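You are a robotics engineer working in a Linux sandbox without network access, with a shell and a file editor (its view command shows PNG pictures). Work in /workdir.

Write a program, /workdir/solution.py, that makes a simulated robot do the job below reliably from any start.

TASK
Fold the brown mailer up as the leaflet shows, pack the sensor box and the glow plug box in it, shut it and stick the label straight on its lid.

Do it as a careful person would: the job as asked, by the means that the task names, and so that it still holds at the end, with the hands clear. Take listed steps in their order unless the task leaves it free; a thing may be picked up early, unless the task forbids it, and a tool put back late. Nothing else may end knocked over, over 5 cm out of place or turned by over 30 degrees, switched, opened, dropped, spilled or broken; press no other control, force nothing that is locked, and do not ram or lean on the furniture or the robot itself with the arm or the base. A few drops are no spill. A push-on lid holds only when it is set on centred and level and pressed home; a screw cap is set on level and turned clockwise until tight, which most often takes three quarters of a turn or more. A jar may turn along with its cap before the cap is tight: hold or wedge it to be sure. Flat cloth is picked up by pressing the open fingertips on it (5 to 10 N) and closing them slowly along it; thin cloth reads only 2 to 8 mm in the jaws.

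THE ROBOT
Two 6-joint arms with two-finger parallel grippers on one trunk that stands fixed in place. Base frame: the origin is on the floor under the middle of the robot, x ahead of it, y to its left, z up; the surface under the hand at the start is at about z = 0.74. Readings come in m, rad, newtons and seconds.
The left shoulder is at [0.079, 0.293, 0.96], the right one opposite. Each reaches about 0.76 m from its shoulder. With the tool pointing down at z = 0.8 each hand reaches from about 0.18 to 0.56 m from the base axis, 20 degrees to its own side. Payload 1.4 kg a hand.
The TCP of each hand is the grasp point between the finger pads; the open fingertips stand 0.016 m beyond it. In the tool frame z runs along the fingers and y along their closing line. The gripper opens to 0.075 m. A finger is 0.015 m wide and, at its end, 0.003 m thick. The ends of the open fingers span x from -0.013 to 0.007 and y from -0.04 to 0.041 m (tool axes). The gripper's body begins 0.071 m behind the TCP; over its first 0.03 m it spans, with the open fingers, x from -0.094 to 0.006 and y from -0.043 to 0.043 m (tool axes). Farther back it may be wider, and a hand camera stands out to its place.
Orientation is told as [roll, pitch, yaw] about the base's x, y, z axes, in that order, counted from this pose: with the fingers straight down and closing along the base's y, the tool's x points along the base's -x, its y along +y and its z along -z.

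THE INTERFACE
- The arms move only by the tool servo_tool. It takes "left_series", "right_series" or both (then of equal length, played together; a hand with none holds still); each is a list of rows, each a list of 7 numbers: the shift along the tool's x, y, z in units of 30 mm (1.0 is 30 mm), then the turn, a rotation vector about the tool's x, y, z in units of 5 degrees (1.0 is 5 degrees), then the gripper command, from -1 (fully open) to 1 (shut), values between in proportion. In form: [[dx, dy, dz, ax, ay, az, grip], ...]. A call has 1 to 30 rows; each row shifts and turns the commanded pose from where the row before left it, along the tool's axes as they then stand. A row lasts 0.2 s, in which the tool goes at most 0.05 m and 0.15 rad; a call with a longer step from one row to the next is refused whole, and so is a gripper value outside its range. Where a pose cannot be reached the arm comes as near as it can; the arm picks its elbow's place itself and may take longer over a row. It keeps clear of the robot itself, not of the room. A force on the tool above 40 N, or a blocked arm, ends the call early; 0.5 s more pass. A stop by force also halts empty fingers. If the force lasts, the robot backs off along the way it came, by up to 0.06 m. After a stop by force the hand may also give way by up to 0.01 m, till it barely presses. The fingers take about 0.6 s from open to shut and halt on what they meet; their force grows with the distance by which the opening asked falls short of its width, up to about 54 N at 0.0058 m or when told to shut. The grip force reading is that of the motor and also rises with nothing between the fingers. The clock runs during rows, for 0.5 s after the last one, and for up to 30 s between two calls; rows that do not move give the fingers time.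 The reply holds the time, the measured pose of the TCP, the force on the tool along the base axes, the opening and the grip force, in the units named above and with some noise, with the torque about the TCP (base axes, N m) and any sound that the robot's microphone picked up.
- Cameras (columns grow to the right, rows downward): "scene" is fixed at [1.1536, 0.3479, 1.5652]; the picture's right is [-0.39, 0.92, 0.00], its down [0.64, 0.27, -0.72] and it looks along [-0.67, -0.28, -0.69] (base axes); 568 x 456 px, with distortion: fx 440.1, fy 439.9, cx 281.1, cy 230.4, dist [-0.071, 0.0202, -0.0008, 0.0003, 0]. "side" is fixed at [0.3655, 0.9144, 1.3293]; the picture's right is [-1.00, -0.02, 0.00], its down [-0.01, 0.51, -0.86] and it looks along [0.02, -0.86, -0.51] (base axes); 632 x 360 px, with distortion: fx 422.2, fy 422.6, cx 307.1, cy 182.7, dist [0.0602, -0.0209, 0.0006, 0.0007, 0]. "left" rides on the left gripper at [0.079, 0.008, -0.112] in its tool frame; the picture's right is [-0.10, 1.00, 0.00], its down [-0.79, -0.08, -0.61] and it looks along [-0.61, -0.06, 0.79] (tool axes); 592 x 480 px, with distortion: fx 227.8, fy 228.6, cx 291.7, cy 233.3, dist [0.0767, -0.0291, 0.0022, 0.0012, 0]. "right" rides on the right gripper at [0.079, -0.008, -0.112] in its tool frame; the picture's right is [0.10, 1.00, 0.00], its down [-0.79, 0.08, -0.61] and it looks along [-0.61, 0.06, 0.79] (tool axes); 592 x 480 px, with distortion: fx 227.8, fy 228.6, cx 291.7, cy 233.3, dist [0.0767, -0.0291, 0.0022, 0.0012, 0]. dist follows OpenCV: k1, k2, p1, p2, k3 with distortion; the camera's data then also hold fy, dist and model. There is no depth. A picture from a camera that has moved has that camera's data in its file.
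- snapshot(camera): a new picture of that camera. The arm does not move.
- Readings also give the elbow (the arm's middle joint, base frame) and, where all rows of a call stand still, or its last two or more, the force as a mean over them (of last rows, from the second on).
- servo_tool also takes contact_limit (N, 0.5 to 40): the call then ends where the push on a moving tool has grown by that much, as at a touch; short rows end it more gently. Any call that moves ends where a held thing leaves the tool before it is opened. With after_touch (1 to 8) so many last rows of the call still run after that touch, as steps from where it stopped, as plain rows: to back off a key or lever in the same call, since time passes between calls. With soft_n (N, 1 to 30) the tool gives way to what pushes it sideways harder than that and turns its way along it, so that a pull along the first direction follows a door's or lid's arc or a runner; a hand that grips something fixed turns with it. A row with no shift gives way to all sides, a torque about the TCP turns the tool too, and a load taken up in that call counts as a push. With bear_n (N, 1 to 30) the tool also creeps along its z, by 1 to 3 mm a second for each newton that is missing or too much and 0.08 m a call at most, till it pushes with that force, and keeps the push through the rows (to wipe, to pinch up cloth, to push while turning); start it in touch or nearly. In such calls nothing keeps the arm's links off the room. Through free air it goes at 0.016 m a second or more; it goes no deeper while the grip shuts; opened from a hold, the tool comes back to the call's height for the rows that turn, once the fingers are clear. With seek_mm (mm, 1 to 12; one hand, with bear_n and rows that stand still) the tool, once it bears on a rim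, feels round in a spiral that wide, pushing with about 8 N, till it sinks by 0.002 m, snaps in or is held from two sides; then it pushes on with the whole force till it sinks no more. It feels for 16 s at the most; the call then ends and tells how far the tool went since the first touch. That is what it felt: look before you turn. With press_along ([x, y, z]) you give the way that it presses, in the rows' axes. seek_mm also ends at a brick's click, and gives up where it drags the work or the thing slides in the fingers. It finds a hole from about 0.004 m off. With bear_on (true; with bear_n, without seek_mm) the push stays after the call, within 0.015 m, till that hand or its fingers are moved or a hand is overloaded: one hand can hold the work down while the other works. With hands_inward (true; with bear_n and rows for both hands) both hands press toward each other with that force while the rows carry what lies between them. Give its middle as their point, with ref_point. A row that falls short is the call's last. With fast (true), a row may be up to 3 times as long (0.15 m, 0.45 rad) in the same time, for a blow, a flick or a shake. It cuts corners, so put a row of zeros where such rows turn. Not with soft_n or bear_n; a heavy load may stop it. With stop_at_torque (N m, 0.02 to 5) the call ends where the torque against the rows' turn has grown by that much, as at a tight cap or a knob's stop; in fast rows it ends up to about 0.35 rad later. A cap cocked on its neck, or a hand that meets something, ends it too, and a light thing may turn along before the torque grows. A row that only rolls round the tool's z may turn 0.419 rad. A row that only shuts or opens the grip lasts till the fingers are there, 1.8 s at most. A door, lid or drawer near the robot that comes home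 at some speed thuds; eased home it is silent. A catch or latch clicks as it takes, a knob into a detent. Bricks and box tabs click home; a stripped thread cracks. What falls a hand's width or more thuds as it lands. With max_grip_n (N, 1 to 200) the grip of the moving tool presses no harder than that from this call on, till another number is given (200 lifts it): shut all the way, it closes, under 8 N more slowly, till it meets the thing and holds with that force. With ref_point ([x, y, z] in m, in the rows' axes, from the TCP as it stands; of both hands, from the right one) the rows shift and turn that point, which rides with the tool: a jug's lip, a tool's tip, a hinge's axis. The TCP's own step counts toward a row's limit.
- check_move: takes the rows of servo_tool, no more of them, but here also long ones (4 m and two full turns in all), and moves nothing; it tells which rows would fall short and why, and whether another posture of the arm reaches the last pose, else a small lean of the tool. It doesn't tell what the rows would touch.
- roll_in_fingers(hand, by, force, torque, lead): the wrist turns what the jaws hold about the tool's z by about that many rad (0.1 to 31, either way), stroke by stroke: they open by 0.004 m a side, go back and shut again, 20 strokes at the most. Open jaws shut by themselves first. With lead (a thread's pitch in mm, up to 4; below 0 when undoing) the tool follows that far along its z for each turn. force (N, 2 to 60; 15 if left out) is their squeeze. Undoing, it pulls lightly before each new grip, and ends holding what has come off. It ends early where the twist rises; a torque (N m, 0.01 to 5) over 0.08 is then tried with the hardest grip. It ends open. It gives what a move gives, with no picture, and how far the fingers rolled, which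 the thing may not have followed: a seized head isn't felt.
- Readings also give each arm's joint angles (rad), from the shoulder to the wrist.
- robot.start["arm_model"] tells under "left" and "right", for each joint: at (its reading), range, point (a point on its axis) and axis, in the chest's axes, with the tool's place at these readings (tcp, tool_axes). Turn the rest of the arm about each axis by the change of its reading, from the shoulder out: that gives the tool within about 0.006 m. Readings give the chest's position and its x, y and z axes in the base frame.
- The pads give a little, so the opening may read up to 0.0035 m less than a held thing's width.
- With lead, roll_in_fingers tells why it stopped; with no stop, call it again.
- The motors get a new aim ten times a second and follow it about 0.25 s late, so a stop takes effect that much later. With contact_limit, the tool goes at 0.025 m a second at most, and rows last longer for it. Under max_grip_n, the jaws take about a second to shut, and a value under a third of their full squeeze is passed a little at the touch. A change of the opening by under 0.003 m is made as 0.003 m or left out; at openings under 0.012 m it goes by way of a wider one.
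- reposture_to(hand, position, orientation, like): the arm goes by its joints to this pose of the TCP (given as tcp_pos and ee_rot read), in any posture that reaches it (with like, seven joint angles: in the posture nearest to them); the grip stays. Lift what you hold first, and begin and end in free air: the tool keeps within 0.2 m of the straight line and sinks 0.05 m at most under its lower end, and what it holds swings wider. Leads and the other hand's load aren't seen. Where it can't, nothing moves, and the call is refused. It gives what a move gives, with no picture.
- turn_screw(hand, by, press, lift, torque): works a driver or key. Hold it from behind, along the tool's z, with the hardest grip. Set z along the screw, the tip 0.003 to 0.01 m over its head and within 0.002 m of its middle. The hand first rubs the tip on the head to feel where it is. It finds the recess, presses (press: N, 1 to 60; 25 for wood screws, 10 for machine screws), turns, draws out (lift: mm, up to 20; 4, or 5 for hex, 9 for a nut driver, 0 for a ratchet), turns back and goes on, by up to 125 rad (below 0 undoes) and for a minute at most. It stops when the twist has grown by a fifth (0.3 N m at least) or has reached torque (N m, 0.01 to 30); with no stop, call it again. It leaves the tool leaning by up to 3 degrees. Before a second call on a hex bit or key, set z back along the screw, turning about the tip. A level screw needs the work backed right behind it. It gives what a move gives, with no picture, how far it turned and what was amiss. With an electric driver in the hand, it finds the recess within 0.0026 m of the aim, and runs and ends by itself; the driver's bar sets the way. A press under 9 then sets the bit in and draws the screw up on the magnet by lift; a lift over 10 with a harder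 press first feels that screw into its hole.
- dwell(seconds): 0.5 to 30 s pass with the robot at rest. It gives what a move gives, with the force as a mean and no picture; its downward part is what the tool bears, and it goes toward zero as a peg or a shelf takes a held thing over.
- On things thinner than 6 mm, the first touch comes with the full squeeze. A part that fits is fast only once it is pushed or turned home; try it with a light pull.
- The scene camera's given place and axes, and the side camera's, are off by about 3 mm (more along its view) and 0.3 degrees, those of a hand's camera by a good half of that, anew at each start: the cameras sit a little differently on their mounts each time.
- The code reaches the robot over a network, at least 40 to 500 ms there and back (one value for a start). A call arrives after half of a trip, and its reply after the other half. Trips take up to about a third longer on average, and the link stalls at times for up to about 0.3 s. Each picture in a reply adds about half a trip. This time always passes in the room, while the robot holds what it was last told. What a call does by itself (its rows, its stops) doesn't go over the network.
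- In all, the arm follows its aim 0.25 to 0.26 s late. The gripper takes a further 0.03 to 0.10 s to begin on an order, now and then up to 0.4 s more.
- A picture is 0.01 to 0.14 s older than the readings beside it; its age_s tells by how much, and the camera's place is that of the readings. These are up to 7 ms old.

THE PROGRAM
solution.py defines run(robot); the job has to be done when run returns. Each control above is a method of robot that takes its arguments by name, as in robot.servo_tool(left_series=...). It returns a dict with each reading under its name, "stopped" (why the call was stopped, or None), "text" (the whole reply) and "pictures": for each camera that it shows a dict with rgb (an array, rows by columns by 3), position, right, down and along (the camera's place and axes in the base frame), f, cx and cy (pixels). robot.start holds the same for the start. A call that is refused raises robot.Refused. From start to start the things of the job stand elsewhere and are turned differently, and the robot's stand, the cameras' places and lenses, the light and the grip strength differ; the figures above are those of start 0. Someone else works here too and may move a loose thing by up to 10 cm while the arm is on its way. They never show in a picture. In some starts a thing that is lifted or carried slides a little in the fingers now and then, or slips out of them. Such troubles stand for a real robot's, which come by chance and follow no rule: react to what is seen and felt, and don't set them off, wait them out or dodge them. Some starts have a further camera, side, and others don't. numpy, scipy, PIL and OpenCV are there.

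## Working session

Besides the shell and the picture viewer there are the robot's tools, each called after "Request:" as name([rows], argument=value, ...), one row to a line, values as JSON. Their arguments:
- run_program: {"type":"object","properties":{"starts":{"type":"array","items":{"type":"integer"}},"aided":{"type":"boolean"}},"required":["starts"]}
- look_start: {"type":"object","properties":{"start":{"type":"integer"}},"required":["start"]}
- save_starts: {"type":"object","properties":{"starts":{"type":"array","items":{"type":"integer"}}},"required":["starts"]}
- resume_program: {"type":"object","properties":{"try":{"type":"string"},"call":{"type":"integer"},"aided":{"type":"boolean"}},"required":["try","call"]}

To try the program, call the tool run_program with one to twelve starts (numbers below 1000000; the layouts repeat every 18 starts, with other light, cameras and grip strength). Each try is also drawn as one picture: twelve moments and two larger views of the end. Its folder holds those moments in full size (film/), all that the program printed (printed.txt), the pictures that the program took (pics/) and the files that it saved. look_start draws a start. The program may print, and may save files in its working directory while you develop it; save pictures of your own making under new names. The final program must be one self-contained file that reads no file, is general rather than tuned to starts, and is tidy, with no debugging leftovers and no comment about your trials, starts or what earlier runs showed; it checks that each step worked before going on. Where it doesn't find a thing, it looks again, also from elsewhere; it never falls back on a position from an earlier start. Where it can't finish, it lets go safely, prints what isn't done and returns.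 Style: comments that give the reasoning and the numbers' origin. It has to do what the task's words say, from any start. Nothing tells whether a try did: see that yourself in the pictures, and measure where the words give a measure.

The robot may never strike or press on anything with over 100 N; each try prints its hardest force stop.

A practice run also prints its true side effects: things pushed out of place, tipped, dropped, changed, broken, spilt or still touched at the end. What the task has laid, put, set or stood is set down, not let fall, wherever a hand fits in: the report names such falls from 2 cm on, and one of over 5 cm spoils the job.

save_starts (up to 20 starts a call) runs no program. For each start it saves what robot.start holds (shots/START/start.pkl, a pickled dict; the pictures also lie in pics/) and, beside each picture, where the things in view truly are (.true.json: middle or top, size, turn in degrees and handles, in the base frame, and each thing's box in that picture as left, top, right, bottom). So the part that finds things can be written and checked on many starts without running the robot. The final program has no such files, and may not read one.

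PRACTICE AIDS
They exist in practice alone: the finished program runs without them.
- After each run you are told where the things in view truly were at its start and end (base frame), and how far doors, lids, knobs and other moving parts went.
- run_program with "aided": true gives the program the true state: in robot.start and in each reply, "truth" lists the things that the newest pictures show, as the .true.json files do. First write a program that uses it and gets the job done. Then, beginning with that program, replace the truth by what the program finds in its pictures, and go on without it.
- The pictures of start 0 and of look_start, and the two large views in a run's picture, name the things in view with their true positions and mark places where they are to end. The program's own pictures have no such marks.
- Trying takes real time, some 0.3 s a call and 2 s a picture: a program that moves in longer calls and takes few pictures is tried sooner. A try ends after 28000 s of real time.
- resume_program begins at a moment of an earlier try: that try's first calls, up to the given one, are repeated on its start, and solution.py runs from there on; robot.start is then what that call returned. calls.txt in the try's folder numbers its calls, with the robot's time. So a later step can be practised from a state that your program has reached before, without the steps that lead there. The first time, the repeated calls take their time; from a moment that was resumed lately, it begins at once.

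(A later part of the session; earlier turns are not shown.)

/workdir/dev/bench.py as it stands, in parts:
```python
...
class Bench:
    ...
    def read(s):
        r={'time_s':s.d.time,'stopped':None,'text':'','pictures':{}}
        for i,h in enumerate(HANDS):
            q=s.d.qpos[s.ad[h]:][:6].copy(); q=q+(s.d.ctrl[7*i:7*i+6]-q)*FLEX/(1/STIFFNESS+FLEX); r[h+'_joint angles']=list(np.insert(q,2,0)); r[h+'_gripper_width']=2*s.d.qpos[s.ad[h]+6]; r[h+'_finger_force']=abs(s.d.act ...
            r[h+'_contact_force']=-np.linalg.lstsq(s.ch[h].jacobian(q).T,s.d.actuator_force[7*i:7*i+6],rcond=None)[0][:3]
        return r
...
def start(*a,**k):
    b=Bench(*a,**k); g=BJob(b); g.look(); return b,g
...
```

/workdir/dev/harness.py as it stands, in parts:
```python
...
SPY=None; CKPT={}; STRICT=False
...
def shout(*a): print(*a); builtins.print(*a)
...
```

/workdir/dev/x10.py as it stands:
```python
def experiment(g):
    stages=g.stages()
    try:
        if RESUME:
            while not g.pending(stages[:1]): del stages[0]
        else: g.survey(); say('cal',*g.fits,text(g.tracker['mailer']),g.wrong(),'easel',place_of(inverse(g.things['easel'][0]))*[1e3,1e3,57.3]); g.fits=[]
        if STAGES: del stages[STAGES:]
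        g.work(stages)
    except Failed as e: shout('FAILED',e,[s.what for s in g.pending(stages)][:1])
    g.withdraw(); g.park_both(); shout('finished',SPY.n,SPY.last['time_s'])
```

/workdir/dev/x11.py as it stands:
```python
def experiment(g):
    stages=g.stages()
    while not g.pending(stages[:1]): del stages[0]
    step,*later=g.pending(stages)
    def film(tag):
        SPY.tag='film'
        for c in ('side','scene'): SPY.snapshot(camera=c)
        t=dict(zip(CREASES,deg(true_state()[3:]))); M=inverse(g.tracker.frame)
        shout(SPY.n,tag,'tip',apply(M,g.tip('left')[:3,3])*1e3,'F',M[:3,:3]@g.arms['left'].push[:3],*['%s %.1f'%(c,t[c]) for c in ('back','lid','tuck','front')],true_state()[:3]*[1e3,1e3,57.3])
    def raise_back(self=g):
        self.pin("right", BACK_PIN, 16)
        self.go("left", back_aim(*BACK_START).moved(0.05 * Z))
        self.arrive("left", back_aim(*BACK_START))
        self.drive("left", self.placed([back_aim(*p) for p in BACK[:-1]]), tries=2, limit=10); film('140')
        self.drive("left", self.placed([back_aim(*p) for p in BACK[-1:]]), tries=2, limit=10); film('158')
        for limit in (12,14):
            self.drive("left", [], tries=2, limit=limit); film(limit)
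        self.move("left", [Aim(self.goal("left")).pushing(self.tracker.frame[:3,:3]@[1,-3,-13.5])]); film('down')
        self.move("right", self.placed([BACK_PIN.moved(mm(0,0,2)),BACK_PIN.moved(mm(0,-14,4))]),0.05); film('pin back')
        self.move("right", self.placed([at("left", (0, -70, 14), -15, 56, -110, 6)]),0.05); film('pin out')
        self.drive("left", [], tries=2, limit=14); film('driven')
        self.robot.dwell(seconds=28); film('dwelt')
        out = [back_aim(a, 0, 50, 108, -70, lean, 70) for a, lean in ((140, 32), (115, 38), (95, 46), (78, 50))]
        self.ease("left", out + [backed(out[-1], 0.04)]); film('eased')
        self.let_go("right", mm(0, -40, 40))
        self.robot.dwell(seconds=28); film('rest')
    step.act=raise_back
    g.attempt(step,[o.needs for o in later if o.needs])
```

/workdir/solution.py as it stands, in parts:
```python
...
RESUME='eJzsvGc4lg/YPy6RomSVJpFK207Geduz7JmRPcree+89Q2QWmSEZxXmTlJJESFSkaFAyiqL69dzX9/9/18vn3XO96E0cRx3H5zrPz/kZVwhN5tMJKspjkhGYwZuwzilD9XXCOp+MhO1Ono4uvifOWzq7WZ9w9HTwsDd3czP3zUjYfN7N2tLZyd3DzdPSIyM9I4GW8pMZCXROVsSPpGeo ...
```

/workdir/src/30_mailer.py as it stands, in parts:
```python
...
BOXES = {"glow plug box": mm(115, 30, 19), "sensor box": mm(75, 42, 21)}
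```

```bash
cd /workdir && cat src/75_handle.py
```

```text
# ------------------------------------------------------------------ holding and moving things

HOLD_N, DRAG_N, GENTLE_N = 25.0, 11.0, 9.0
NEAR_EDGE = 0.30                   # the table begins up to 0.28 m ahead of the robot
CLEAR_Y = 0.42                     # the blank and the hands sweep the table up to here
EASY_PLACE = np.array([0.42, 0.42, TABLE])      # there the left hand can take a box however it is turned
WORK_PLACES = grid_of(np.arange(0.35, 0.53, 0.0125), np.arange(-0.14, 0.29, 0.02), rad(np.arange(-130, 6, 5)))


class Handler(Watcher):
    """Holds, slides and carries the mailer and the boxes."""

    def __init__(self, robot):
        super().__init__(robot)
        self.taken_at = None    # where the left hand last lifted a box
        self.awkward = []       # places of the mailer at which the arms have got in each other's way in this step
        self.dice = np.random.default_rng(0)

    def whim(self):
        """A weight for a way of doing something: by chance once the arms have been blocked, so that the next try differs."""
        return self.dice.uniform(0.1, 1) if self.awkward else 1

    def go(self, hand, aim):
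        """Travels to an aim in the mailer's frame and makes sure that the mailer is still there."""
        self.reach(hand, aim.within(self.tracker.frame))
        self.confirm(hand)

    def come_back(self, hand, aim):
        """Returns to an aim in the base frame, if the hand has gone elsewhere to look or to make way."""
        if np.dot(gap(self.goal(hand), aim.at), [1, 0.1]) > 0.025:
            self.reach(hand, aim)

    def confirm(self, hand):
        before = self.tracker["mailer"][:3].copy()
        self.glance(hand)
        if way_length(way_between(before, self.tracker["mailer"][:3])) > 0.015:
            raise Moved("the mailer keeps moving")

    def roomiest(self, hand, aims):
        """The first of some aims in the mailer's frame that leaves room to the other arm, or else the best."""
        chain, poses = self.chains[hand], self.tracker.frame @ np.array([aim.at for aim in aims])
        between_arms = apart(arm_balls(chain, np.nan_to_num(chain.angles(poses)), 0), self.balls(OTHER[hand]))
        return aims[np.argmax(np.minimum(self.comfort(hand, poses, 0, self.things.values()), between_arms / 0.02).clip(max=1))]

    def trim(self, hand):
        """Takes out what friction leaves of a move; returns the force that this takes."""
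        self.drive(hand, [], limit=4, tolerance=0.0015)
        return self.arms[hand].push[:3]

    def arrive(self, hand, aim):
        self.move(hand, self.placed([aim]))
        return self.trim(hand)

    def pin(self, hand, aim, force=HOLD_N, way=0.06 * Z):
        """Presses the fingertips on the mailer, coming in from the given way."""
        self.go(hand, aim.moved(way))
        self.press(hand, aim.within(self.tracker.frame), force)

    def press(self, hand, aim, force):
        """Down by position first: force alone would bend the soft wrist and slide the tips."""
        self.move(hand, [aim.moved(0.008 * Z)])
        trim = self.trim(hand) * [1, 1, 0]
        self.lean_on(hand, aim.moved(-0.006 * Z).pushing(trim), aim, force)

    def lean_on(self, hand, first, aim, force):
        """The joints' friction adds to the force that is read, so the robot may stop; then less has to do."""
        for share in (1, 0.7, 0.5):
            if self.move(hand, [first, aim.pushing(-share * force * Z)], 0.06):
                return

    def let_go(self, hand, *way):
        here = Aim(self.goal(hand))
        self.move(hand, [here, here.moved(0.01 * Z)] + [here.moved(self.tracker.frame[:3, :3] @ step) for step in way], 0.12)

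    def release(self, hand, width=0.034, distance=0.06):
        here = Aim(self.goal(hand))
        self.move(hand, [here], 0.1)
        self.grip(hand, width, max_grip_n=200)
        self.move(hand, [backed(here, distance)])

    def ease(self, hand, aims):
        """Goes back with a springy flap: the force is gone by the third aim."""
        force = self.arms[hand].push[:3]
        self.move(hand, [aim.pushing(force * max(0, 1 - (i + 1) / 3)) for i, aim in enumerate(self.placed(aims))], 0.12)

    def pinch(self, hand, grasp, distance, near):
        """Takes a standing panel between the jaws, lining them up just before it."""
        self.go(hand, backed(grasp, distance))
        self.arrive(hand, backed(grasp, near))
        self.arrive(hand, grasp)
        self.grip(hand, 0)

    def clamp(self, hand, wall):
        """Holds the mailer down by its front wall, kept upright, or by a finished side wall."""
        if self.clamped == (hand, wall):
            return
        self.unclamp()
        if wall == "front":
            self.pinch(hand, front_grasp(OTHER[hand], self.angle("front"), width=30), 0.05, 0.028)
        else:
            self.pinch(hand, side_grasp(hand, 42, width=34), 0.06, 0.04)
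        self.clamped = hand, wall
        held, = self.placed([clamp_aim(hand, wall)])
        self.lean_on(hand, held, held, HOLD_N)
        if wall == "front":
            self.tracker.expect("front", 90, 3)

    def unclamp(self):
        if self.clamped:
            hand, self.clamped = self.clamped[0], None
            self.release(hand)
            self.glance(hand)

    # -------------------------------------------------------------- finding room

    def mailer_gap(self, places):
        """How far the mailer, folded as it is now, would be from the other things at these places."""
        poses = panel_poses(np.r_[0, 0, 0, self.tracker["mailer"][3:]])
        rim = np.vstack([apply(poses[name], OUTLINES[name]) for name in NAMES]) - TABLE * Z
        rim = rim[np.linalg.norm(rim[:, :2], axis=1) > 0.1][::2]
        return clearance((apply(frame_at(places), rim), 0), self.things.values())

    def room(self, places, needs):
        """The least comfort of some (hand, aim) pairs with the mailer at each of these places."""
        score, frames = np.full(len(places), 1.3), frame_at(places)
        for place in self.awkward:
            score = np.minimum(score, 0.2 + way_length(way_between(place, places)) / 0.06)
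        for hand, aim in needs:
            keep = np.flatnonzero(score > 0)
            poses = frames[keep] @ aim.at
            on_table = 1 + (poses[:, 0, 3] - NEAR_EDGE) / 0.03 + 99 * (aim.at[2, 3] > 0.01)
            push = np.hstack([frames[keep, :3, :3] @ part for part in aim.push.reshape(2, 3)]) if aim.push.any() else None
            score[keep] = np.min([score[keep], on_table, self.comfort(hand, poses, aim.width, self.things.values(), push=push, frames=frames[keep])], 0)
        return score

    def room_here(self, needs):
        return self.room(self.tracker["mailer"][None, :3], needs)[0]

    def choose_place(self, needs, *later):
        """The place with most room for a step, and for as many later ones as can be; and that room."""
        now = self.tracker["mailer"][:3]
        places = np.vstack([now, WORK_PLACES])
        score = self.room(places, needs)
        places, score = places[score > 0], score[score > 0]
        score = np.minimum(score, self.mailer_gap(places) / 0.02)
        if not (score > 0.05).any():
            raise Failed("there is no room to work on the mailer")
        worth, lasting = np.interp(score, [-9, 0.8, 1.3], [-9, 0.8, 1]) - 0.4 * way_length(way_between(now, places)), score
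        for more in later:
            lasting = np.minimum(lasting, self.room(places, more))
            worth = worth + np.interp(lasting, [0.5, 0.8, 1.3], [0, 0.15, 0.2])
        return places[np.argmax(worth)], score[np.argmax(worth)]

    def next_leg(self, place):
        """The first straight stretch of a way to a place on which the mailer keeps clear of things."""
        now = self.tracker["mailer"][:3]
        short = way_between(now, place)
        ends, vias = [], []
        for change in (short, short - [0, 0, 2 * np.pi * np.sign(short[2])])[:1 + (abs(short[2]) > rad(100))]:
            middle = grid_of(np.arange(0.3, 0.53, 0.03), np.arange(-0.06, 0.25, 0.04), now[2] + change[2] * np.array([0, 0.5, 1]))
            vias += [now + change, *middle]
            ends += [now + change] * (1 + len(middle))
        vias, ends = np.array(vias), np.array(ends)
        length = way_length(vias - now) + way_length(ends - vias) + 0.03 * (vias != ends).any(1)
        wanted, best = min(0.02, self.mailer_gap(np.array([now, place])).min() - 0.004), (-np.inf,)
        for i in np.argsort(length):
            if way_length(vias[i] - now) > 0.025 or i == 0:
                spare = self.mailer_gap(np.vstack([np.linspace(now, vias[i], 14), np.linspace(vias[i], ends[i], 14)])).min() - wanted
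                best = max(best, (min(spare, 0) - 0.01 * length[i], i))
                if spare >= 0:
                    break
        change = vias[best[1]] - now
        return change / np.ceil(abs(change[2]) / rad(65) + 1e-6)     # a wrist can follow about that far

    def settle(self, needs, *later):
        """Moves the mailer until the hands have room for a step."""
        if self.room_here(needs) > 0.6:
            return
        for tries in range(10):
            (place, best), now = self.choose_place(needs, *later), self.tracker["mailer"][:3]
            if self.room_here(needs) > (0.6 - 0.05 * tries) * min(1, best) and way_length(way_between(now, place)) < 0.03:
                return
            self.unclamp()
            self.trace(f"to {place[:2] * 1000} {deg(place[2]):.0f} room {best:.2f}")
            change = self.next_leg(place)
            shifts = [self.carry] if self.angle("front") > 65 and self.angle("lid") < 45 else [self.drag, partial(self.drag, detour=0)]
            if not any(shift(change * share) for share in (1, 0.5, 0.25) for shift in shifts):
                if self.room_here(needs) > 0.15:
                    return
                raise Failed("the hands cannot move the mailer where it is needed")
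            self.look()
        raise Failed("the mailer does not stay where it is needed")

    def drag(self, change, detour=1):
        """Slides the mailer by x, y, yaw under a fingertip of each hand; False if they cannot reach."""
        state = self.tracker["mailer"].copy()
        # Fingertips creep over the card by about a fifth of their way, and lose the first few mm.
        places = state[:3] + np.linspace(0, 1.17 + 0.006 / way_length(change), 7)[:, None] * change
        # They slip when they turn it on the spot, but not while it slides: so it is taken aside and back.
        aside = detour * np.interp(0.3 * abs(change[2]) - np.linalg.norm(change[:2]), [0, 0.01, 0.07], [0, 0.02, 0.035])
        middles = places[3] + aside * np.array([heading(a) for a in rad(np.arange(0, 360, 45))])
        middle = middles[np.argmax(3 * np.minimum(self.mailer_gap(middles), 0.03) - np.linalg.norm(middles[:, :2] - WORK_PLACES[:, :2].mean(0), axis=1))]
        frames = frame_at(places + np.bartlett(7)[:, None] * (middle - places[3]))
        poses = panel_poses(state)
        if self.angle("lid") > 80:
            spots, flat, standing = [mm(x, y, 69) for x in (-62, 62) for y in (-25, 0, 25)], ["lid"], []
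        else:
            flat = [name for name in NAMES if poses[name][2, 2] > 0.998]
            standing = panel_blocks(state, [name for name in NAMES if poses[name][2, 2] < 0.9])
            spots = [mm(x, y, 2.8) for x in (-55, 0, 55) for y in (-85, 0, 88, 173, 245)] + [mm(x, 0, 2.8) for x in (-195, -125, 125, 195)]
        ground = [(back, low - 0.02 * Z, high + 0.02 * Z) for back, low, high in panel_blocks(state, flat)]
        options = {hand: [] for hand in HANDS}
        for hand in HANDS:
            chain = self.chains[hand]
            for spot in spots:
                point = apply(frames[3], spot)
                # A finger that creeps off the card's edge would jam on the table.
                creep = 0.3 * (apply(frames[-1], spot) - apply(frames[0], spot)) @ frames[3, :3, :3]
                around = apply(frames[0], spot + creep + 0.012 * np.array([X, -X, Y, -Y]))
                if clearance((around[:, None], 0), ground).max() > 0.002 or clearance((apply(frames[0], [spot]), 0), ground) > 0:
                    continue
                home = (chain.point[0] - point) * [1, 1, 0]
                sliding = unit(np.gradient(apply(frames, [spot])[:, 0], axis=0)) * (np.bartlett(7) > 0)[:, None]
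                push = np.c_[DRAG_N * (0.4 * sliding - Z), np.zeros((7, 3))]
                for camera, lean, toward in [(camera, *way) for camera in (0, 60, -60)
                                             for way in ((0, home), (25, home), (25, -SIDE[hand] * Y))]:
                    path = frames @ inverse(frames[3]) @ tool(point, turn(Z * rad(camera)) @ home, lean, toward)
                    score = self.comfort(hand, path, 0, self.things.values(), push=push, frames=frames).min()
                    if score > 0.4 and path[:, 0, 3].min() > NEAR_EDGE - 0.06 * (spot[2] < 0.01):
                        balls = arm_balls(chain, chain.angles(path), 0)
                        score = min(score, clearance((balls[0][0], balls[1]), standing) / 0.025)
                        options[hand].append((score, self.whim(), path, balls))
        best = (0, None)
        for pair in product(*options.values()):
            scores, whims, paths, balls = zip(*pair)
            score = min(*scores, np.interp(gap(paths[0][0], paths[1][0])[0], [0, 0.1, 0.35], [0, 0.6, 1.2]))
            if (score - 0.4) * min(whims) > best[0]:
                score = min(score, apart(*balls).min() / 0.05)
                best = max(best, ((score - 0.4) * min(whims), paths), key=lambda option: option[0])
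        if best[1] is None:
            return False
        for hand, path in zip(HANDS, best[1]):
            self.go(hand, Aim(inverse(frames[0]) @ shifted(path[0], 0.04 * Z), 0.004))
        paths = {hand: self.tracker.frame @ inverse(frames[0]) @ path for hand, path in zip(HANDS, best[1])}
        self.come_back("left", Aim(shifted(paths["left"][0], 0.04 * Z)))
        self.move_both({hand: [Aim(shifted(path[0], 0.008 * Z)), Aim(path[0], force=-DRAG_N * Z)] for hand, path in paths.items()}, 0.08)
        # The table's friction, about 0.4 of the push, is made up for ahead of time.
        self.move_both({hand: [Aim(B, force=DRAG_N * (0.4 * unit((B - A)[:3, 3]) - Z)) for A, B in zip(path, path[1:])]
                        for hand, path in paths.items()}, 0.08)
        for _ in range(3):
            if max(np.linalg.norm(self.behind(hand)[:2]) for hand in HANDS) < 0.008:
                break
            with suppress(Failed):
                self.move_both({hand: [Aim(path[-1], force=self.arms[hand].push[:3] + 0.7 * self.correction(hand, np.array([X, Y])))]
                                for hand, path in paths.items()})
        ends = {hand: Aim(pose(self.tip(hand)[:3, 3], self.goal(hand)[:3, :3])) for hand in HANDS}
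        self.move_both({hand: [end.pushing(-DRAG_N * Z), end, end.moved(0.05 * Z)] for hand, end in ends.items()}, 0.1)
        self.tracker.expect_place(state[:3] + change, 0.02)
        return True

    def carry(self, change):
        """Moves the mailer by x, y, yaw by its front wall; False if no hand can."""
        wall, places = self.angle("front"), self.tracker["mailer"][:3] + np.linspace(0, 1, 7)[:, None] * change
        frames = frame_at(places)
        panels = panel_blocks(self.tracker["mailer"], [name for name in NAMES if name != "front"])

        def score(way):
            hand, grasp = way
            entry = frames[0] @ np.array([grasp.at, backed(grasp, 0.05).at])
            return min(self.comfort(hand, frames @ grasp.at, 0, self.things.values(), frames=frames).min(),
                       self.comfort(hand, entry, grasp.width, panels, 0.008).min(), 1.2 - abs(grasp.at[0, 2]) / 2)

        hand, grasp = max(((hand, front_grasp(side, wall, x, lean, 30)) for hand in HANDS for side in HANDS
                           for x, lean in [*grid_of((-44, -26, 26), (0, 16, 32)), (-62, 45), (-70, 55)]),
                          key=lambda way: (score(way) - 0.35) * self.whim())
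        if score((hand, grasp)) < 0.35:
            return False
        self.park(OTHER[hand])
        self.pinch(hand, grasp, 0.05, 0.025)
        grasp = Aim(grasp.at)
        self.move(hand, [grasp.moved(0.01 * Z).within(frame) for frame in frames], 0.06)
        self.tracker.expect_place(places[-1], 0.006)
        self.arrive(hand, grasp)
        self.release(hand, 0.03, 0.05)
        return True

    # -------------------------------------------------------------- the boxes

    def box_way(self, name):
        """How the left hand best takes a box from the table: comfort, flip and lean."""
        back, low, high = self.things[name]
        others = [thing for thing in self.obstacles() if thing is not self.things[name]]

        def score(flip, lean):
            grasp = box_grasp(flip, lean).within(inverse(back))
            poses = np.array([aim.at for aim in (grasp.moved(0.008 * Z), backed(grasp, 0.06), grasp.moved(0.04 * Z))])
            return min(1, self.comfort("left", poses, 2 * high[1] + 0.03, others, 0.008).min()) - lean / 100

        return max((score(flip, lean), flip, lean) for flip in (1, -1) for lean in (0, 10, 20, 30))

    def nudge(self, name):
        """Pushes a box that cannot be taken where it lies toward a better place, square on one of its sides."""
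        frame, half = inverse(self.things[name][0]), BOXES[name] / 2
        others = [thing for thing in self.obstacles() if thing is not self.things[name]]
        home, wanted = self.chains["left"].point[0] - frame[:3, 3], EASY_PLACE - frame[:3, 3]
        best = (0, None)
        for side, camera, lean, length in grid_of(*[rad([0, 90, 180, 270])] * 2, [0, 25, 40, 52, 64], [0.03, 0.06, 0.11]):
            way, spare = frame[:3, :3] @ heading(side), 0.012 + 0.011 * np.tan(rad(lean))
            if way @ unit(wanted) < 0.4 or length > max(0.06, way @ wanted / 2):
                continue
            point = frame[:3, 3] - (np.abs(heading(side)) @ half + spare) * way + 0.01 * Z
            # Two fingertips side by side push straighter; one behind the other, they reach 3 cm farther.
            # A hand that lies flat to reach far has to right itself on the way in.
            first, last = (Aim(tool(point + d * way, turn(Z * camera) @ way, max(min(lean, 40), lean - 130 * d), home), 0.02 * abs(np.cos(camera)))
                           for d in (0, spare + length))
            aims = [first.moved(0.035 * Z), first, last]
            score = min(self.comfort("left", np.array([aim.at for aim in aims]), first.width, others + [TABLE_TOP], 0.006).min(),
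                        0.8 + 10 * first.width, 0.5 + clearance((frame[None, :3, 3] + length * way, half[0]), others) / 0.1)
            best = max(best, (score * (way @ unit(wanted) + 8 * length - lean / 400) * self.whim(), aims), key=lambda option: option[0])
        if best[1] is None:
            raise Failed(f"the {name} lies out of reach")
        above, first, last = best[1]
        if self.box_change(name, above) is not None:
            self.move("left", [first, last, last.moved(0.05 * Z)], 0.07)
            self.find_box(name)

    def box_change(self, name, aim):
        """Goes to an aim over a box for a closer look: the small motion that corrects its place, or None if it is elsewhere."""
        back = self.things[name][0]
        self.reach("left", aim)
        self.find_box(name)
        if name in self.packed:
            raise Moved(f"the {name} lies in the mailer")
        self.come_back("left", aim)
        change = place_of(back @ inverse(self.things[name][0]))
        change[2] = wrap(change[2], np.pi)      # a box looks the same from both ends
        return inverse(back) @ shifted(frame_at(change), -TABLE * Z) @ back if way_length(change) < 0.02 else None

    def holds(self, name):
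        """Whether the left jaws stand as wide as the box is, or as it is high if it has been tipped over."""
        return np.abs(self.width("left") - BOXES[name][1:]).min() < 0.007

    def take(self, name):
        """The left hand lifts a box off the table; returns the lean that it holds it with."""
        for _ in range(6):
            score, flip, lean = self.box_way(name)
            if score < 0.1:
                self.nudge(name)
                continue
            back, _, high = self.things[name]
            grasp = box_grasp(flip, lean, 2 * high[1] + 0.03).within(inverse(back))
            change = self.box_change(name, backed(grasp, 0.06))
            if change is None:
                continue
            grasp = grasp.within(change)
            for aim in (backed(grasp, 0.025), grasp):
                self.move("left", [aim])
                self.trim("left")
            self.grip("left", 0, max_grip_n=GENTLE_N)
            self.taken_at = Aim(grasp.at)
            if self.holds(name) and self.move("left", [self.taken_at.moved(0.02 * Z)], 0.08) and self.holds(name):
                middle = np.linspace(-1, 1, 5)[:, None] * (high[0] - 0.01) * X + 0.014 * Z
                self.arms["left"].load = np.c_[apply(inverse(box_grasp(flip, lean).at), middle), np.full(5, 0.016)]
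                del self.things[name]
                self.trace(f"taken {flip} {lean}")
                return lean
            self.release("left", grasp.width)
        raise Failed(f"the {name} cannot be picked up")

    def unload(self):
        self.arms["left"].load, self.let_go_at = NO_LOAD, np.r_[self.tip("left")[:2, 3], TABLE]

    def check_load(self, arrived):
        """Makes sure that the box is still in the jaws after a move, which may have been stopped."""
        if not arrived:
            self.grip("left", 0)    # jaws that have just lost the box are still on their way
        if self.width("left") < 0.012:
            self.unload()
            raise Moved("the box has slipped out of the hand")
        return arrived

    def bear(self, aim):
        """Carries the box in the left hand to an aim in the base frame."""
        if not any(self.check_load(self.reach("left", aim)) for _ in range(2)):
            raise Failed("the left arm is held up")

    def lower(self, aim):
        self.check_load(self.move("left", [aim], 0.08))
        self.trim("left")
        self.check_load(True)

    def put_down(self, aim, spare, distance):
        """Lowers the box onto what is under it, opens by that much and backs off."""
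        self.lower(backed(aim, 0.002))
        self.move("left", [backed(aim, -0.002)])
        self.grip("left", min(FULL_OPENING, self.width("left") + spare), max_grip_n=200)
        self.unload()
        self.move("left", [backed(aim, distance)], 0.1)

    def withdraw(self):
        """A box in the hand first goes back to where it came from."""
        if len(self.arms["left"].load):
            with suppress(Failed):
                self.bear(self.taken_at.moved(0.02 * Z))
                self.put_down(self.taken_at, 0.025, 0.06)
        super().withdraw()

    def aside(self, name):
        """Whether a box lies out of the way of the folding."""
        if name not in self.things:
            return name in self.packed
        back, low, high = self.things[name]
        return apply(inverse(back), grid_of(*zip(low, high)))[:, 1].min() > CLEAR_Y

    def set_aside(self, name):
        lean = self.take(name)
        spots = frame_at(grid_of(np.arange(0.32, 0.56, 0.015), np.arange(0.45, 0.53, 0.015), rad(np.arange(-180, 180, 30))))
        axis = np.linspace(-0.5, 0.5, 5)[:, None] * (BOXES[name][0] - 0.02) * spots[:, None, :3, 0] + spots[:, None, :3, 3]
        half, grasp = BOXES[name][1] / 2, box_grasp(1, lean)
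        score = np.min([self.comfort("left", spots @ aim.at, FULL_OPENING, self.things.values(), 0.012) for aim in (grasp, backed(grasp, 0.06))]
                       + [clearance((axis, half), self.obstacles() + self.off_table) / 0.025, (axis[..., 0].min(1) - NEAR_EDGE) / 0.02,
                          (axis[..., 1].min(1) - half - CLEAR_Y) / 0.025], 0)
        down = grasp.within(spots[np.argmax(np.minimum(score, 1) - spots[:, 0, 3])])
        self.bear(down.moved(0.02 * Z))
        self.put_down(down, 0.025, 0.06)
```

```bash
cd /workdir && cp -r src bak/src078 && python3 - <<'E'
s=open('dev/x10.py').read()
s=s.replace("    stages=g.stages()\n","""    k=int(abs(SPY.start['pictures']['scene']['position'][0])*1e4)%4 if not RESUME else 9
    if k<2:
        todo=[list(BOXES)[k]]; old=g.set_in; shout('FORCE REPACK',todo)
        def set_in(name,down):
            old(name,down)
            if name in todo: todo.remove(name); g.laid.discard(name)
        g.set_in=set_in
    stages=g.stages()
""")
open('dev/x11.py','w').write(s)
E
ls shots; NOSIDE="142 143" ; echo
```

```text
0
1
10
100
101
102
103
104
105
106
107
108
109
11
110
111
112
113
114
115
116
117
118
119
12
128
13
135
138
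14
141
15
16
17
2
3
4
5
6
7
8
9
```

Request:
save_starts(starts=[142,143,145])

```text
shots/142: start.pkl, pics/000_scene.true.json, pics/000_right.true.json, pics/000_left.true.json, pics/000_side.true.json
shots/143: start.pkl, pics/000_scene.true.json, pics/000_right.true.json, pics/000_left.true.json, pics/000_side.true.json
shots/145: start.pkl, pics/000_scene.true.json, pics/000_right.true.json, pics/000_left.true.json, pics/000_side.true.json
```

```bash
cd /workdir && NOSIDE="142 143 145" python3 dev/build.py dev/x11.py && ls -la solution.py && tail -c 300 solution.py
```

```text
resume []
-rw-r--r-- 1 agent agent 149000 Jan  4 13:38 solution.py
)*[1e3,1e3,57.3]); g.fits=[]
        if STAGES: del stages[STAGES:]
        g.work(stages)
    except Failed as e: shout('FAILED',e,[s.what for s in g.pending(stages)][:1])
    g.withdraw(); g.park_both(); shout('finished',SPY.n,SPY.last['time_s'])

NOSIDE=[1.0433, 0.049, 0.1735]
STAGES=0
RESUME=''
```

Request:
run_program(starts=[129,133,142,143,144,145,146,149,152,154,157,158], aided=true)

```text
start 129: the program ran to its end; ended at 563 s after 270 calls; force stops 0; side effects: none; picture: runs/080_start129/film.png
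truly, at the start (base frame, m): brown mailer middle [0.439, 0.108, 0.741], turned -64.0 degrees; sensor box middle [0.507, 0.553, 0.75], turned 140.0 degrees; brown mailer inside top [0.443, 0.11, 0.743], turned -64.0 degrees; glow plug box middle [0.398, 0.463, 0.749], turned 75.0 degrees; label middle [0.38, -0.268, 0.815], turned -92.0 degrees; brown mailer left inner wall middle [0.352, 0.288, 0.741], turned to 0.0 degrees (shut 90.0, open 0.0); brown mailer front wall middle [0.361, 0.07, 0.741], turned to 0.0 degrees (shut 90.0, open 0.0); brown mailer left wall top middle [0.367, 0.256, 0.741], turned to 0.0 degrees (shut 90.0, open 0.0); brown mailer right front ear middle [0.411, -0.032, 0.741], turned to -0.0 degrees (shut 90.0, open 0.0); brown mailer left outer wall middle [0.384, 0.222, 0.741], turned to -0.0 degrees (shut 90.0, open 0.0); brown mailer left front ear middle [0.312, 0.173, 0.741], turned to -0.0 degrees (shut 90.0, open 0.0); brown mailer left back ear middle [0.467, 0.248, 0.741], turned to 0.0 degrees (shut 90.0, open 0.0); brown mailer right outer wall middle [0.495, -0.006, 0.741], turned to -0.0 degrees (shut 90.0, open 0.0); brown mailer right wall top middle [0.511, -0.039, 0.741], turned to 0.0 degrees (shut 90.0, open 0.0); brown mailer left lid wing middle [0.548, 0.28, 0.741], turned to 0.0 degrees (shut 90.0, open 0.0); brown mailer right inner wall middle [0.527, -0.072, 0.741], turned to 0.0 degrees (shut 90.0, open 0.0)
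truly, at the end (base frame, m): brown mailer middle [0.452, 0.13, 0.742], turned -26.0 degrees; sensor box middle [0.507, 0.553, 0.75], turned 140.0 degrees; brown mailer inside top [0.454, 0.134, 0.743], turned -26.0 degrees; glow plug box middle [0.314, 0.504, 0.749], turned 90.0 degrees; label middle [0.38, -0.268, 0.815], turned -92.0 degrees; brown mailer left lid wing middle [0.386, 0.238, 0.86], turned to 0.1 degrees (shut 90.0, open 0.0); brown mailer tuck flap middle [0.483, 0.194, 0.941], turned to 16.3 degrees (shut 90.0, open 0.0); brown mailer left back ear middle [0.378, 0.237, 0.773], turned to -13.5 degrees (shut 90.0, open 0.0); label feeder middle [0.423, -0.269, 0.777], turned -92.0 degrees; brown mailer lid middle [0.482, 0.192, 0.86], turned to -0.5 degrees (shut 90.0, open 0.0); brown mailer left inner wall middle [0.272, 0.217, 0.742], turned to -0.0 degrees (shut 90.0, open 0.0); brown mailer left wall top middle [0.304, 0.202, 0.742], turned to 0.5 degrees (shut 90.0, open 0.0); brown mailer left outer wall middle [0.337, 0.186, 0.741], turned to -0.0 degrees (shut 90.0, open 0.0); brown mailer back wall middle [0.477, 0.182, 0.775], turned to 83.2 degrees (shut 90.0, open 0.0); brown mailer left front ear middle [0.312, 0.103, 0.75], turned to 0.1 degrees (shut 90.0, open 0.0); brown mailer right lid wing middle [0.578, 0.146, 0.86], turned to -1.2 degrees (shut 90.0, open 0.0)
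truly, parts that move: brown mailer left inner wall turns from 90 (shut) to 0 (open) degrees: 0 at the start, 0 to 0 on the way, -0 at the end; brown mailer front wall turns from 90 (shut) to 0 (open) degrees: 0 at the start, 0 to 42.1 on the way, 16.1 at the end; brown mailer left wall top turns from 90 (shut) to 0 (open) degrees: 0 at the start, 0 to 0.5 on the way, 0.5 at the end; brown mailer right front ear turns from 90 (shut) to 0 (open) degrees: -0 at the start, -0 to -0 on the way, 0 at the end; brown mailer left outer wall turns from 90 (shut) to 0 (open) degrees: -0 at the start, -0 to 0.1 on the way, -0 at the end; brown mailer left front ear turns from 90 (shut) to 0 (open) degrees: -0 at the start, -0 to 0.1 on the way, 0.1 at the end; brown mailer left back ear turns from 90 (shut) to 0 (open) degrees: 0 at the start, -27.9 to 0.1 on the way, -13.5 at the end; brown mailer right outer wall turns from 90 (shut) to 0 (open) degrees: -0 at the start, -0 to 0.1 on the way, 0 at the end
FORCE REPACK ['glow plug box']
FAILED raising the front wall did not succeed ['raising the front wall']
finished 270 560.7

start 133: the program ran to its end; ended at 1839 s after 1212 calls; force stops 1, the hardest at 40 N; side effects: none; picture: runs/080_start133/film.png
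truly, at the start (base frame, m): brown mailer middle [0.376, 0.196, 0.741], turned -132.0 degrees; sensor box middle [0.447, 0.45, 0.75], turned -117.0 degrees; brown mailer inside top [0.379, 0.193, 0.743], turned -132.0 degrees; glow plug box middle [0.27, 0.425, 0.749], turned -67.0 degrees; label middle [0.455, -0.189, 0.815], turned -115.0 degrees; brown mailer right inner wall middle [0.243, 0.046, 0.741], turned to 0.0 degrees (shut 90.0, open 0.0); brown mailer right wall top middle [0.267, 0.073, 0.741], turned to 0.0 degrees (shut 90.0, open 0.0); brown mailer right outer wall middle [0.292, 0.101, 0.741], turned to -0.0 degrees (shut 90.0, open 0.0); brown mailer left front ear middle [0.388, 0.338, 0.741], turned to -0.0 degrees (shut 90.0, open 0.0); brown mailer front wall middle [0.311, 0.254, 0.741], turned to 0.0 degrees (shut 90.0, open 0.0); brown mailer right back ear middle [0.365, 0.053, 0.741], turned to 0.0 degrees (shut 90.0, open 0.0); brown mailer right front ear middle [0.236, 0.168, 0.741], turned to -0.0 degrees (shut 90.0, open 0.0); brown mailer left outer wall middle [0.461, 0.29, 0.741], turned to -0.0 degrees (shut 90.0, open 0.0); brown mailer right lid wing middle [0.434, 0.0, 0.741], turned to 0.0 degrees (shut 90.0, open 0.0); brown mailer left wall top middle [0.485, 0.318, 0.741], turned to 0.0 degrees (shut 90.0, open 0.0); brown mailer back wall middle [0.442, 0.137, 0.741], turned to -0.0 degrees (shut 90.0, open 0.0)
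truly, at the end (base frame, m): label middle [0.34, -0.046, 0.808], turned -89.0 degrees; brown mailer right wall top middle [0.342, -0.11, 0.809], turned to 82.8 degrees (shut 90.0, open 0.0); brown mailer right outer wall middle [0.342, -0.113, 0.775], turned to 89.6 degrees (shut 90.0, open 0.0); brown mailer right inner wall middle [0.342, -0.106, 0.776], turned to 96.6 degrees (shut 90.0, open 0.0); brown mailer right lid wing middle [0.344, -0.099, 0.782], turned to 96.0 degrees (shut 90.0, open 0.0); label feeder middle [0.494, -0.207, 0.777], turned -115.0 degrees; brown mailer left wall top middle [0.341, 0.071, 0.809], turned to 85.4 degrees (shut 90.0, open 0.0); brown mailer left outer wall middle [0.341, 0.074, 0.775], turned to 89.6 degrees (shut 90.0, open 0.0); brown mailer left inner wall middle [0.341, 0.067, 0.776], turned to 93.9 degrees (shut 90.0, open 0.0); brown mailer left lid wing middle [0.343, 0.059, 0.782], turned to 97.6 degrees (shut 90.0, open 0.0); brown mailer lid middle [0.342, -0.02, 0.806], turned to 91.5 degrees (shut 90.0, open 0.0); brown mailer front wall middle [0.287, -0.02, 0.775], turned to 89.3 degrees (shut 90.0, open 0.0); brown mailer tuck flap middle [0.29, -0.02, 0.774], turned to 88.1 degrees (shut 90.0, open 0.0); brown mailer back wall middle [0.395, -0.019, 0.775], turned to 91.1 degrees (shut 90.0, open 0.0)
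truly, parts that move: brown mailer right inner wall turns from 90 (shut) to 0 (open) degrees: 0 at the start, -0.1 to 99.5 on the way, 96.6 at the end; brown mailer right wall top turns from 90 (shut) to 0 (open) degrees: 0 at the start, -0.2 to 98.1 on the way, 82.8 at the end; brown mailer right outer wall turns from 90 (shut) to 0 (open) degrees: -0 at the start, -0.1 to 90.4 on the way, 89.6 at the end; brown mailer left front ear turns from 90 (shut) to 0 (open) degrees: -0 at the start, -49.7 to 147.7 on the way, 89.5 at the end; brown mailer front wall turns from 90 (shut) to 0 (open) degrees: 0 at the start, 0 to 152.4 on the way, 89.3 at the end; brown mailer right back ear turns from 90 (shut) to 0 (open) degrees: 0 at the start, -42.4 to 141.6 on the way, 89.5 at the end; brown mailer right front ear turns from 90 (shut) to 0 (open) degrees: -0 at the start, -49.7 to 145 on the way, 89.5 at the end; brown mailer left outer wall turns from 90 (shut) to 0 (open) degrees: -0 at the start, -0.1 to 90.4 on the way, 89.6 at the end
label on lid None
label on lid [26.  -1.4  0. ]
finished 1212 1839.2

start 142: the program ran to its end; ended at 612 s after 431 calls; force stops 0; side effects: none; picture: runs/080_start142/film.png
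truly, at the start (base frame, m): brown mailer middle [0.392, -0.004, 0.741], turned -55.0 degrees; sensor box middle [0.559, 0.31, 0.75], turned 61.0 degrees; brown mailer inside top [0.395, -0.001, 0.743], turned -55.0 degrees; glow plug box middle [0.42, 0.286, 0.749], turned -31.0 degrees; label middle [0.317, -0.408, 0.815], turned -119.0 degrees; brown mailer front wall middle [0.32, -0.053, 0.741], turned to 0.0 degrees (shut 90.0, open 0.0); brown mailer right front ear middle [0.386, -0.146, 0.741], turned to -0.0 degrees (shut 90.0, open 0.0); brown mailer right outer wall middle [0.464, -0.108, 0.741], turned to -0.0 degrees (shut 90.0, open 0.0); brown mailer left front ear middle [0.256, 0.041, 0.741], turned to -0.0 degrees (shut 90.0, open 0.0); brown mailer right wall top middle [0.485, -0.138, 0.741], turned to 0.0 degrees (shut 90.0, open 0.0); brown mailer right inner wall middle [0.506, -0.168, 0.741], turned to 0.0 degrees (shut 90.0, open 0.0); brown mailer left outer wall middle [0.319, 0.101, 0.741], turned to -0.0 degrees (shut 90.0, open 0.0); brown mailer back wall middle [0.464, 0.046, 0.741], turned to -0.0 degrees (shut 90.0, open 0.0); brown mailer right back ear middle [0.527, -0.048, 0.741], turned to 0.0 degrees (shut 90.0, open 0.0); brown mailer left wall top middle [0.298, 0.131, 0.741], turned to 0.0 degrees (shut 90.0, open 0.0); label feeder middle [0.355, -0.429, 0.777], turned -119.0 degrees
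truly, at the end (base frame, m): brown mailer middle [0.377, -0.075, 0.741], turned -84.0 degrees; sensor box middle [0.386, 0.491, 0.75], turned 60.0 degrees; brown mailer inside top [0.381, -0.075, 0.743], turned -84.0 degrees; glow plug box middle [0.311, 0.506, 0.749], turned 90.0 degrees; label middle [0.317, -0.408, 0.815], turned -119.0 degrees; label feeder middle [0.355, -0.429, 0.777], turned -119.0 degrees; brown mailer right front ear middle [0.328, -0.194, 0.773], turned to -13.3 degrees (shut 90.0, open 0.0); brown mailer right inner wall middle [0.396, -0.273, 0.75], turned to 15.7 degrees (shut 90.0, open 0.0); brown mailer right lid wing middle [0.47, -0.173, 0.856], turned to -1.2 degrees (shut 90.0, open 0.0); brown mailer right wall top middle [0.393, -0.238, 0.742], turned to -0.2 degrees (shut 90.0, open 0.0); brown mailer right outer wall middle [0.389, -0.201, 0.742], turned to 0.1 degrees (shut 90.0, open 0.0); brown mailer right back ear middle [0.457, -0.179, 0.772], turned to -28.1 degrees (shut 90.0, open 0.0); brown mailer left inner wall middle [0.357, 0.123, 0.751], turned to 15.9 degrees (shut 90.0, open 0.0); brown mailer front wall middle [0.322, -0.08, 0.775], turned to 88.0 degrees (shut 90.0, open 0.0); brown mailer tuck flap middle [0.48, -0.065, 0.935], turned to 18.0 degrees (shut 90.0, open 0.0); brown mailer lid middle [0.459, -0.067, 0.857], turned to -15.0 degrees (shut 90.0, open 0.0)
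truly, parts that move: brown mailer front wall turns from 90 (shut) to 0 (open) degrees: 0 at the start, 0 to 146.9 on the way, 88 at the end; brown mailer right front ear turns from 90 (shut) to 0 (open) degrees: -0 at the start, -27.9 to -0 on the way, -13.3 at the end; brown mailer right outer wall turns from 90 (shut) to 0 (open) degrees: -0 at the start, -0.3 to 0.7 on the way, 0.1 at the end; brown mailer left front ear turns from 90 (shut) to 0 (open) degrees: -0 at the start, -27.9 to 144.9 on the way, 85.7 at the end; brown mailer right wall top turns from 90 (shut) to 0 (open) degrees: 0 at the start, -0.4 to 0.3 on the way, -0.2 at the end; brown mailer right inner wall turns from 90 (shut) to 0 (open) degrees: 0 at the start, 0 to 41.8 on the way, 15.7 at the end; brown mailer left outer wall turns from 90 (shut) to 0 (open) degrees: -0 at the start, -0 to 0.3 on the way, 0.1 at the end; brown mailer back wall turns from 90 (shut) to 0 (open) degrees: -0 at the start, -0 to 153.8 on the way, 82.8 at the end
NO SIDE
FORCE REPACK ['glow plug box']
FAILED folding the left back ear did not succeed ['folding the left back ear']
finished 431 611.3

start 143: the program ran to its end; ended at 1165 s after 925 calls; force stops 2, the hardest at 40 N; side effects: none; picture: runs/080_start143/film.png
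truly, at the start (base frame, m): brown mailer middle [0.257, -0.044, 0.741], turned -90.0 degrees; sensor box middle [0.282, 0.327, 0.75], turned -10.0 degrees; brown mailer inside top [0.261, -0.044, 0.743], turned -90.0 degrees; glow plug box middle [0.489, 0.203, 0.749], turned 177.0 degrees; label middle [0.316, -0.409, 0.815], turned -89.0 degrees; brown mailer left inner wall middle [0.256, 0.157, 0.741], turned to 0.0 degrees (shut 90.0, open 0.0); brown mailer left back ear middle [0.342, 0.071, 0.741], turned to 0.0 degrees (shut 90.0, open 0.0); brown mailer left wall top middle [0.256, 0.12, 0.741], turned to 0.0 degrees (shut 90.0, open 0.0); brown mailer left outer wall middle [0.256, 0.083, 0.741], turned to -0.0 degrees (shut 90.0, open 0.0); brown mailer left lid wing middle [0.429, 0.064, 0.741], turned to 0.0 degrees (shut 90.0, open 0.0); brown mailer right back ear middle [0.343, -0.157, 0.741], turned to 0.0 degrees (shut 90.0, open 0.0); brown mailer right outer wall middle [0.257, -0.171, 0.741], turned to -0.0 degrees (shut 90.0, open 0.0); brown mailer right wall top middle [0.257, -0.207, 0.741], turned to 0.0 degrees (shut 90.0, open 0.0); brown mailer right inner wall middle [0.258, -0.244, 0.741], turned to 0.0 degrees (shut 90.0, open 0.0); brown mailer back wall middle [0.344, -0.043, 0.741], turned to -0.0 degrees (shut 90.0, open 0.0); brown mailer right front ear middle [0.171, -0.158, 0.741], turned to -0.0 degrees (shut 90.0, open 0.0)
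truly, at the end (base frame, m): brown mailer middle [0.365, 0.012, 0.741], turned -54.0 degrees; sensor box middle [0.382, 0.026, 0.753], turned 126.0 degrees; brown mailer inside top [0.368, 0.015, 0.743], turned -54.0 degrees; glow plug box middle [0.341, -0.002, 0.752], turned 127.0 degrees; label middle [0.375, -0.006, 0.808], turned -54.0 degrees; label feeder middle [0.359, -0.409, 0.777], turned -89.0 degrees; brown mailer left wall top middle [0.311, 0.085, 0.809], turned to 85.8 degrees (shut 90.0, open 0.0); brown mailer left back ear middle [0.335, 0.102, 0.773], turned to 89.5 degrees (shut 90.0, open 0.0); brown mailer left outer wall middle [0.309, 0.088, 0.775], turned to 89.6 degrees (shut 90.0, open 0.0); brown mailer left inner wall middle [0.314, 0.082, 0.776], turned to 93.6 degrees (shut 90.0, open 0.0); brown mailer left lid wing middle [0.319, 0.078, 0.782], turned to 94.8 degrees (shut 90.0, open 0.0); brown mailer left front ear middle [0.287, 0.067, 0.774], turned to 89.5 degrees (shut 90.0, open 0.0); brown mailer right front ear middle [0.394, -0.078, 0.774], turned to 89.5 degrees (shut 90.0, open 0.0); brown mailer right wall top middle [0.418, -0.06, 0.809], turned to 83.3 degrees (shut 90.0, open 0.0); brown mailer right outer wall middle [0.42, -0.063, 0.775], turned to 89.6 degrees (shut 90.0, open 0.0); brown mailer right inner wall middle [0.416, -0.057, 0.776], turned to 96.0 degrees (shut 90.0, open 0.0)
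truly, parts that move: brown mailer left inner wall turns from 90 (shut) to 0 (open) degrees: 0 at the start, 0 to 96 on the way, 93.6 at the end; brown mailer left back ear turns from 90 (shut) to 0 (open) degrees: 0 at the start, -28.4 to 140.9 on the way, 89.5 at the end; brown mailer left wall top turns from 90 (shut) to 0 (open) degrees: 0 at the start, -0.2 to 97.2 on the way, 85.8 at the end; brown mailer left outer wall turns from 90 (shut) to 0 (open) degrees: -0 at the start, -0 to 90.4 on the way, 89.6 at the end; brown mailer left lid wing turns from 90 (shut) to 0 (open) degrees: 0 at the start, 0 to 159.5 on the way, 94.8 at the end; brown mailer right back ear turns from 90 (shut) to 0 (open) degrees: 0 at the start, -28.4 to 142 on the way, 89.5 at the end; brown mailer right outer wall turns from 90 (shut) to 0 (open) degrees: -0 at the start, -0.2 to 90.4 on the way, 89.6 at the end; brown mailer right wall top turns from 90 (shut) to 0 (open) degrees: 0 at the start, -0.1 to 98.2 on the way, 83.3 at the end
NO SIDE
label on lid None
label on lid [21.  -3.2 -0.7]
finished 925 1164.8

start 144: the program ran to its end; ended at 1190 s after 943 calls; force stops 0; side effects: none; picture: runs/080_start144/film.png
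truly, at the start (base frame, m): brown mailer middle [0.543, -0.049, 0.741], turned 40.0 degrees; sensor box middle [0.585, 0.277, 0.75], turned 66.0 degrees; brown mailer inside top [0.541, -0.046, 0.743], turned 40.0 degrees; glow plug box middle [0.366, 0.363, 0.749], turned -57.0 degrees; label middle [0.501, -0.43, 0.815], turned -101.0 degrees; brown mailer left inner wall middle [0.39, -0.177, 0.741], turned to 0.0 degrees (shut 90.0, open 0.0); brown mailer left back ear middle [0.401, -0.056, 0.741], turned to 0.0 degrees (shut 90.0, open 0.0); brown mailer left wall top middle [0.417, -0.154, 0.741], turned to 0.0 degrees (shut 90.0, open 0.0); brown mailer tuck flap middle [0.38, 0.147, 0.741], turned to -0.0 degrees (shut 90.0, open 0.0); brown mailer left outer wall middle [0.446, -0.13, 0.741], turned to -0.0 degrees (shut 90.0, open 0.0); brown mailer left lid wing middle [0.35, 0.016, 0.741], turned to 0.0 degrees (shut 90.0, open 0.0); brown mailer lid middle [0.432, 0.084, 0.741], turned to -0.0 degrees (shut 90.0, open 0.0); brown mailer left front ear middle [0.511, -0.188, 0.741], turned to -0.0 degrees (shut 90.0, open 0.0); brown mailer back wall middle [0.487, 0.018, 0.741], turned to -0.0 degrees (shut 90.0, open 0.0); brown mailer right lid wing middle [0.515, 0.152, 0.741], turned to 0.0 degrees (shut 90.0, open 0.0); brown mailer front wall middle [0.599, -0.116, 0.741], turned to 0.0 degrees (shut 90.0, open 0.0)
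truly, at the end (base frame, m): label middle [0.371, 0.045, 0.808], turned -104.0 degrees; brown mailer left wall top middle [0.395, 0.151, 0.809], turned to 85.8 degrees (shut 90.0, open 0.0); brown mailer left outer wall middle [0.396, 0.154, 0.775], turned to 89.6 degrees (shut 90.0, open 0.0); brown mailer left inner wall middle [0.394, 0.147, 0.776], turned to 93.6 degrees (shut 90.0, open 0.0); brown mailer left lid wing middle [0.394, 0.139, 0.782], turned to 96.9 degrees (shut 90.0, open 0.0); brown mailer front wall middle [0.319, 0.077, 0.775], turned to 89.3 degrees (shut 90.0, open 0.0); brown mailer tuck flap middle [0.322, 0.077, 0.774], turned to 88.1 degrees (shut 90.0, open 0.0); brown mailer lid middle [0.372, 0.063, 0.806], turned to 91.5 degrees (shut 90.0, open 0.0); label feeder middle [0.543, -0.438, 0.777], turned -101.0 degrees; brown mailer right wall top middle [0.349, -0.024, 0.809], turned to 85.2 degrees (shut 90.0, open 0.0); brown mailer right outer wall middle [0.348, -0.027, 0.775], turned to 89.6 degrees (shut 90.0, open 0.0); brown mailer back wall middle [0.424, 0.05, 0.775], turned to 91.0 degrees (shut 90.0, open 0.0); brown mailer right inner wall middle [0.35, -0.02, 0.776], turned to 94.2 degrees (shut 90.0, open 0.0); brown mailer right lid wing middle [0.353, -0.014, 0.782], turned to 96.6 degrees (shut 90.0, open 0.0)
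truly, parts that move: brown mailer left inner wall turns from 90 (shut) to 0 (open) degrees: 0 at the start, -0.1 to 104 on the way, 93.6 at the end; brown mailer left back ear turns from 90 (shut) to 0 (open) degrees: 0 at the start, -25.5 to 141.8 on the way, 89.5 at the end; brown mailer left wall top turns from 90 (shut) to 0 (open) degrees: 0 at the start, -0.3 to 96.5 on the way, 85.8 at the end; brown mailer tuck flap turns from 90 (shut) to 0 (open) degrees: -0 at the start, -0 to 115.1 on the way, 88.1 at the end; brown mailer left outer wall turns from 90 (shut) to 0 (open) degrees: -0 at the start, -0 to 90.4 on the way, 89.6 at the end; brown mailer left lid wing turns from 90 (shut) to 0 (open) degrees: 0 at the start, 0 to 164.2 on the way, 96.9 at the end; brown mailer lid turns from 90 (shut) to 0 (open) degrees: -0 at the start, -19.2 to 91.5 on the way, 91.5 at the end; brown mailer left front ear turns from 90 (shut) to 0 (open) degrees: -0 at the start, -46.4 to 146.2 on the way, 89.5 at the end
FORCE REPACK ['glow plug box']
label on lid None
label on lid [17.8  4.   0.3]
finished 943 1189.5

start 145: the program ran to its end; ended at 1141 s after 896 calls; force stops 0; side effects: none; picture: runs/080_start145/film.png
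truly, at the start (base frame, m): brown mailer middle [0.471, 0.086, 0.741], turned -44.0 degrees; sensor box middle [0.391, 0.435, 0.75], turned 142.0 degrees; brown mailer inside top [0.473, 0.089, 0.743], turned -44.0 degrees; glow plug box middle [0.525, 0.424, 0.749], turned 44.0 degrees; label middle [0.477, -0.326, 0.815], turned -94.0 degrees; brown mailer left inner wall middle [0.326, 0.225, 0.741], turned to 0.0 degrees (shut 90.0, open 0.0); brown mailer left wall top middle [0.353, 0.2, 0.741], turned to 0.0 degrees (shut 90.0, open 0.0); brown mailer left outer wall middle [0.379, 0.174, 0.741], turned to -0.0 degrees (shut 90.0, open 0.0); brown mailer left back ear middle [0.448, 0.227, 0.741], turned to 0.0 degrees (shut 90.0, open 0.0); brown mailer left front ear middle [0.329, 0.103, 0.741], turned to -0.0 degrees (shut 90.0, open 0.0); brown mailer front wall middle [0.41, 0.024, 0.741], turned to 0.0 degrees (shut 90.0, open 0.0); brown mailer left lid wing middle [0.514, 0.285, 0.741], turned to 0.0 degrees (shut 90.0, open 0.0); brown mailer right front ear middle [0.493, -0.055, 0.741], turned to -0.0 degrees (shut 90.0, open 0.0); brown mailer back wall middle [0.531, 0.149, 0.741], turned to -0.0 degrees (shut 90.0, open 0.0); brown mailer lid middle [0.591, 0.211, 0.741], turned to -0.0 degrees (shut 90.0, open 0.0); brown mailer right outer wall middle [0.562, -0.002, 0.741], turned to -0.0 degrees (shut 90.0, open 0.0)
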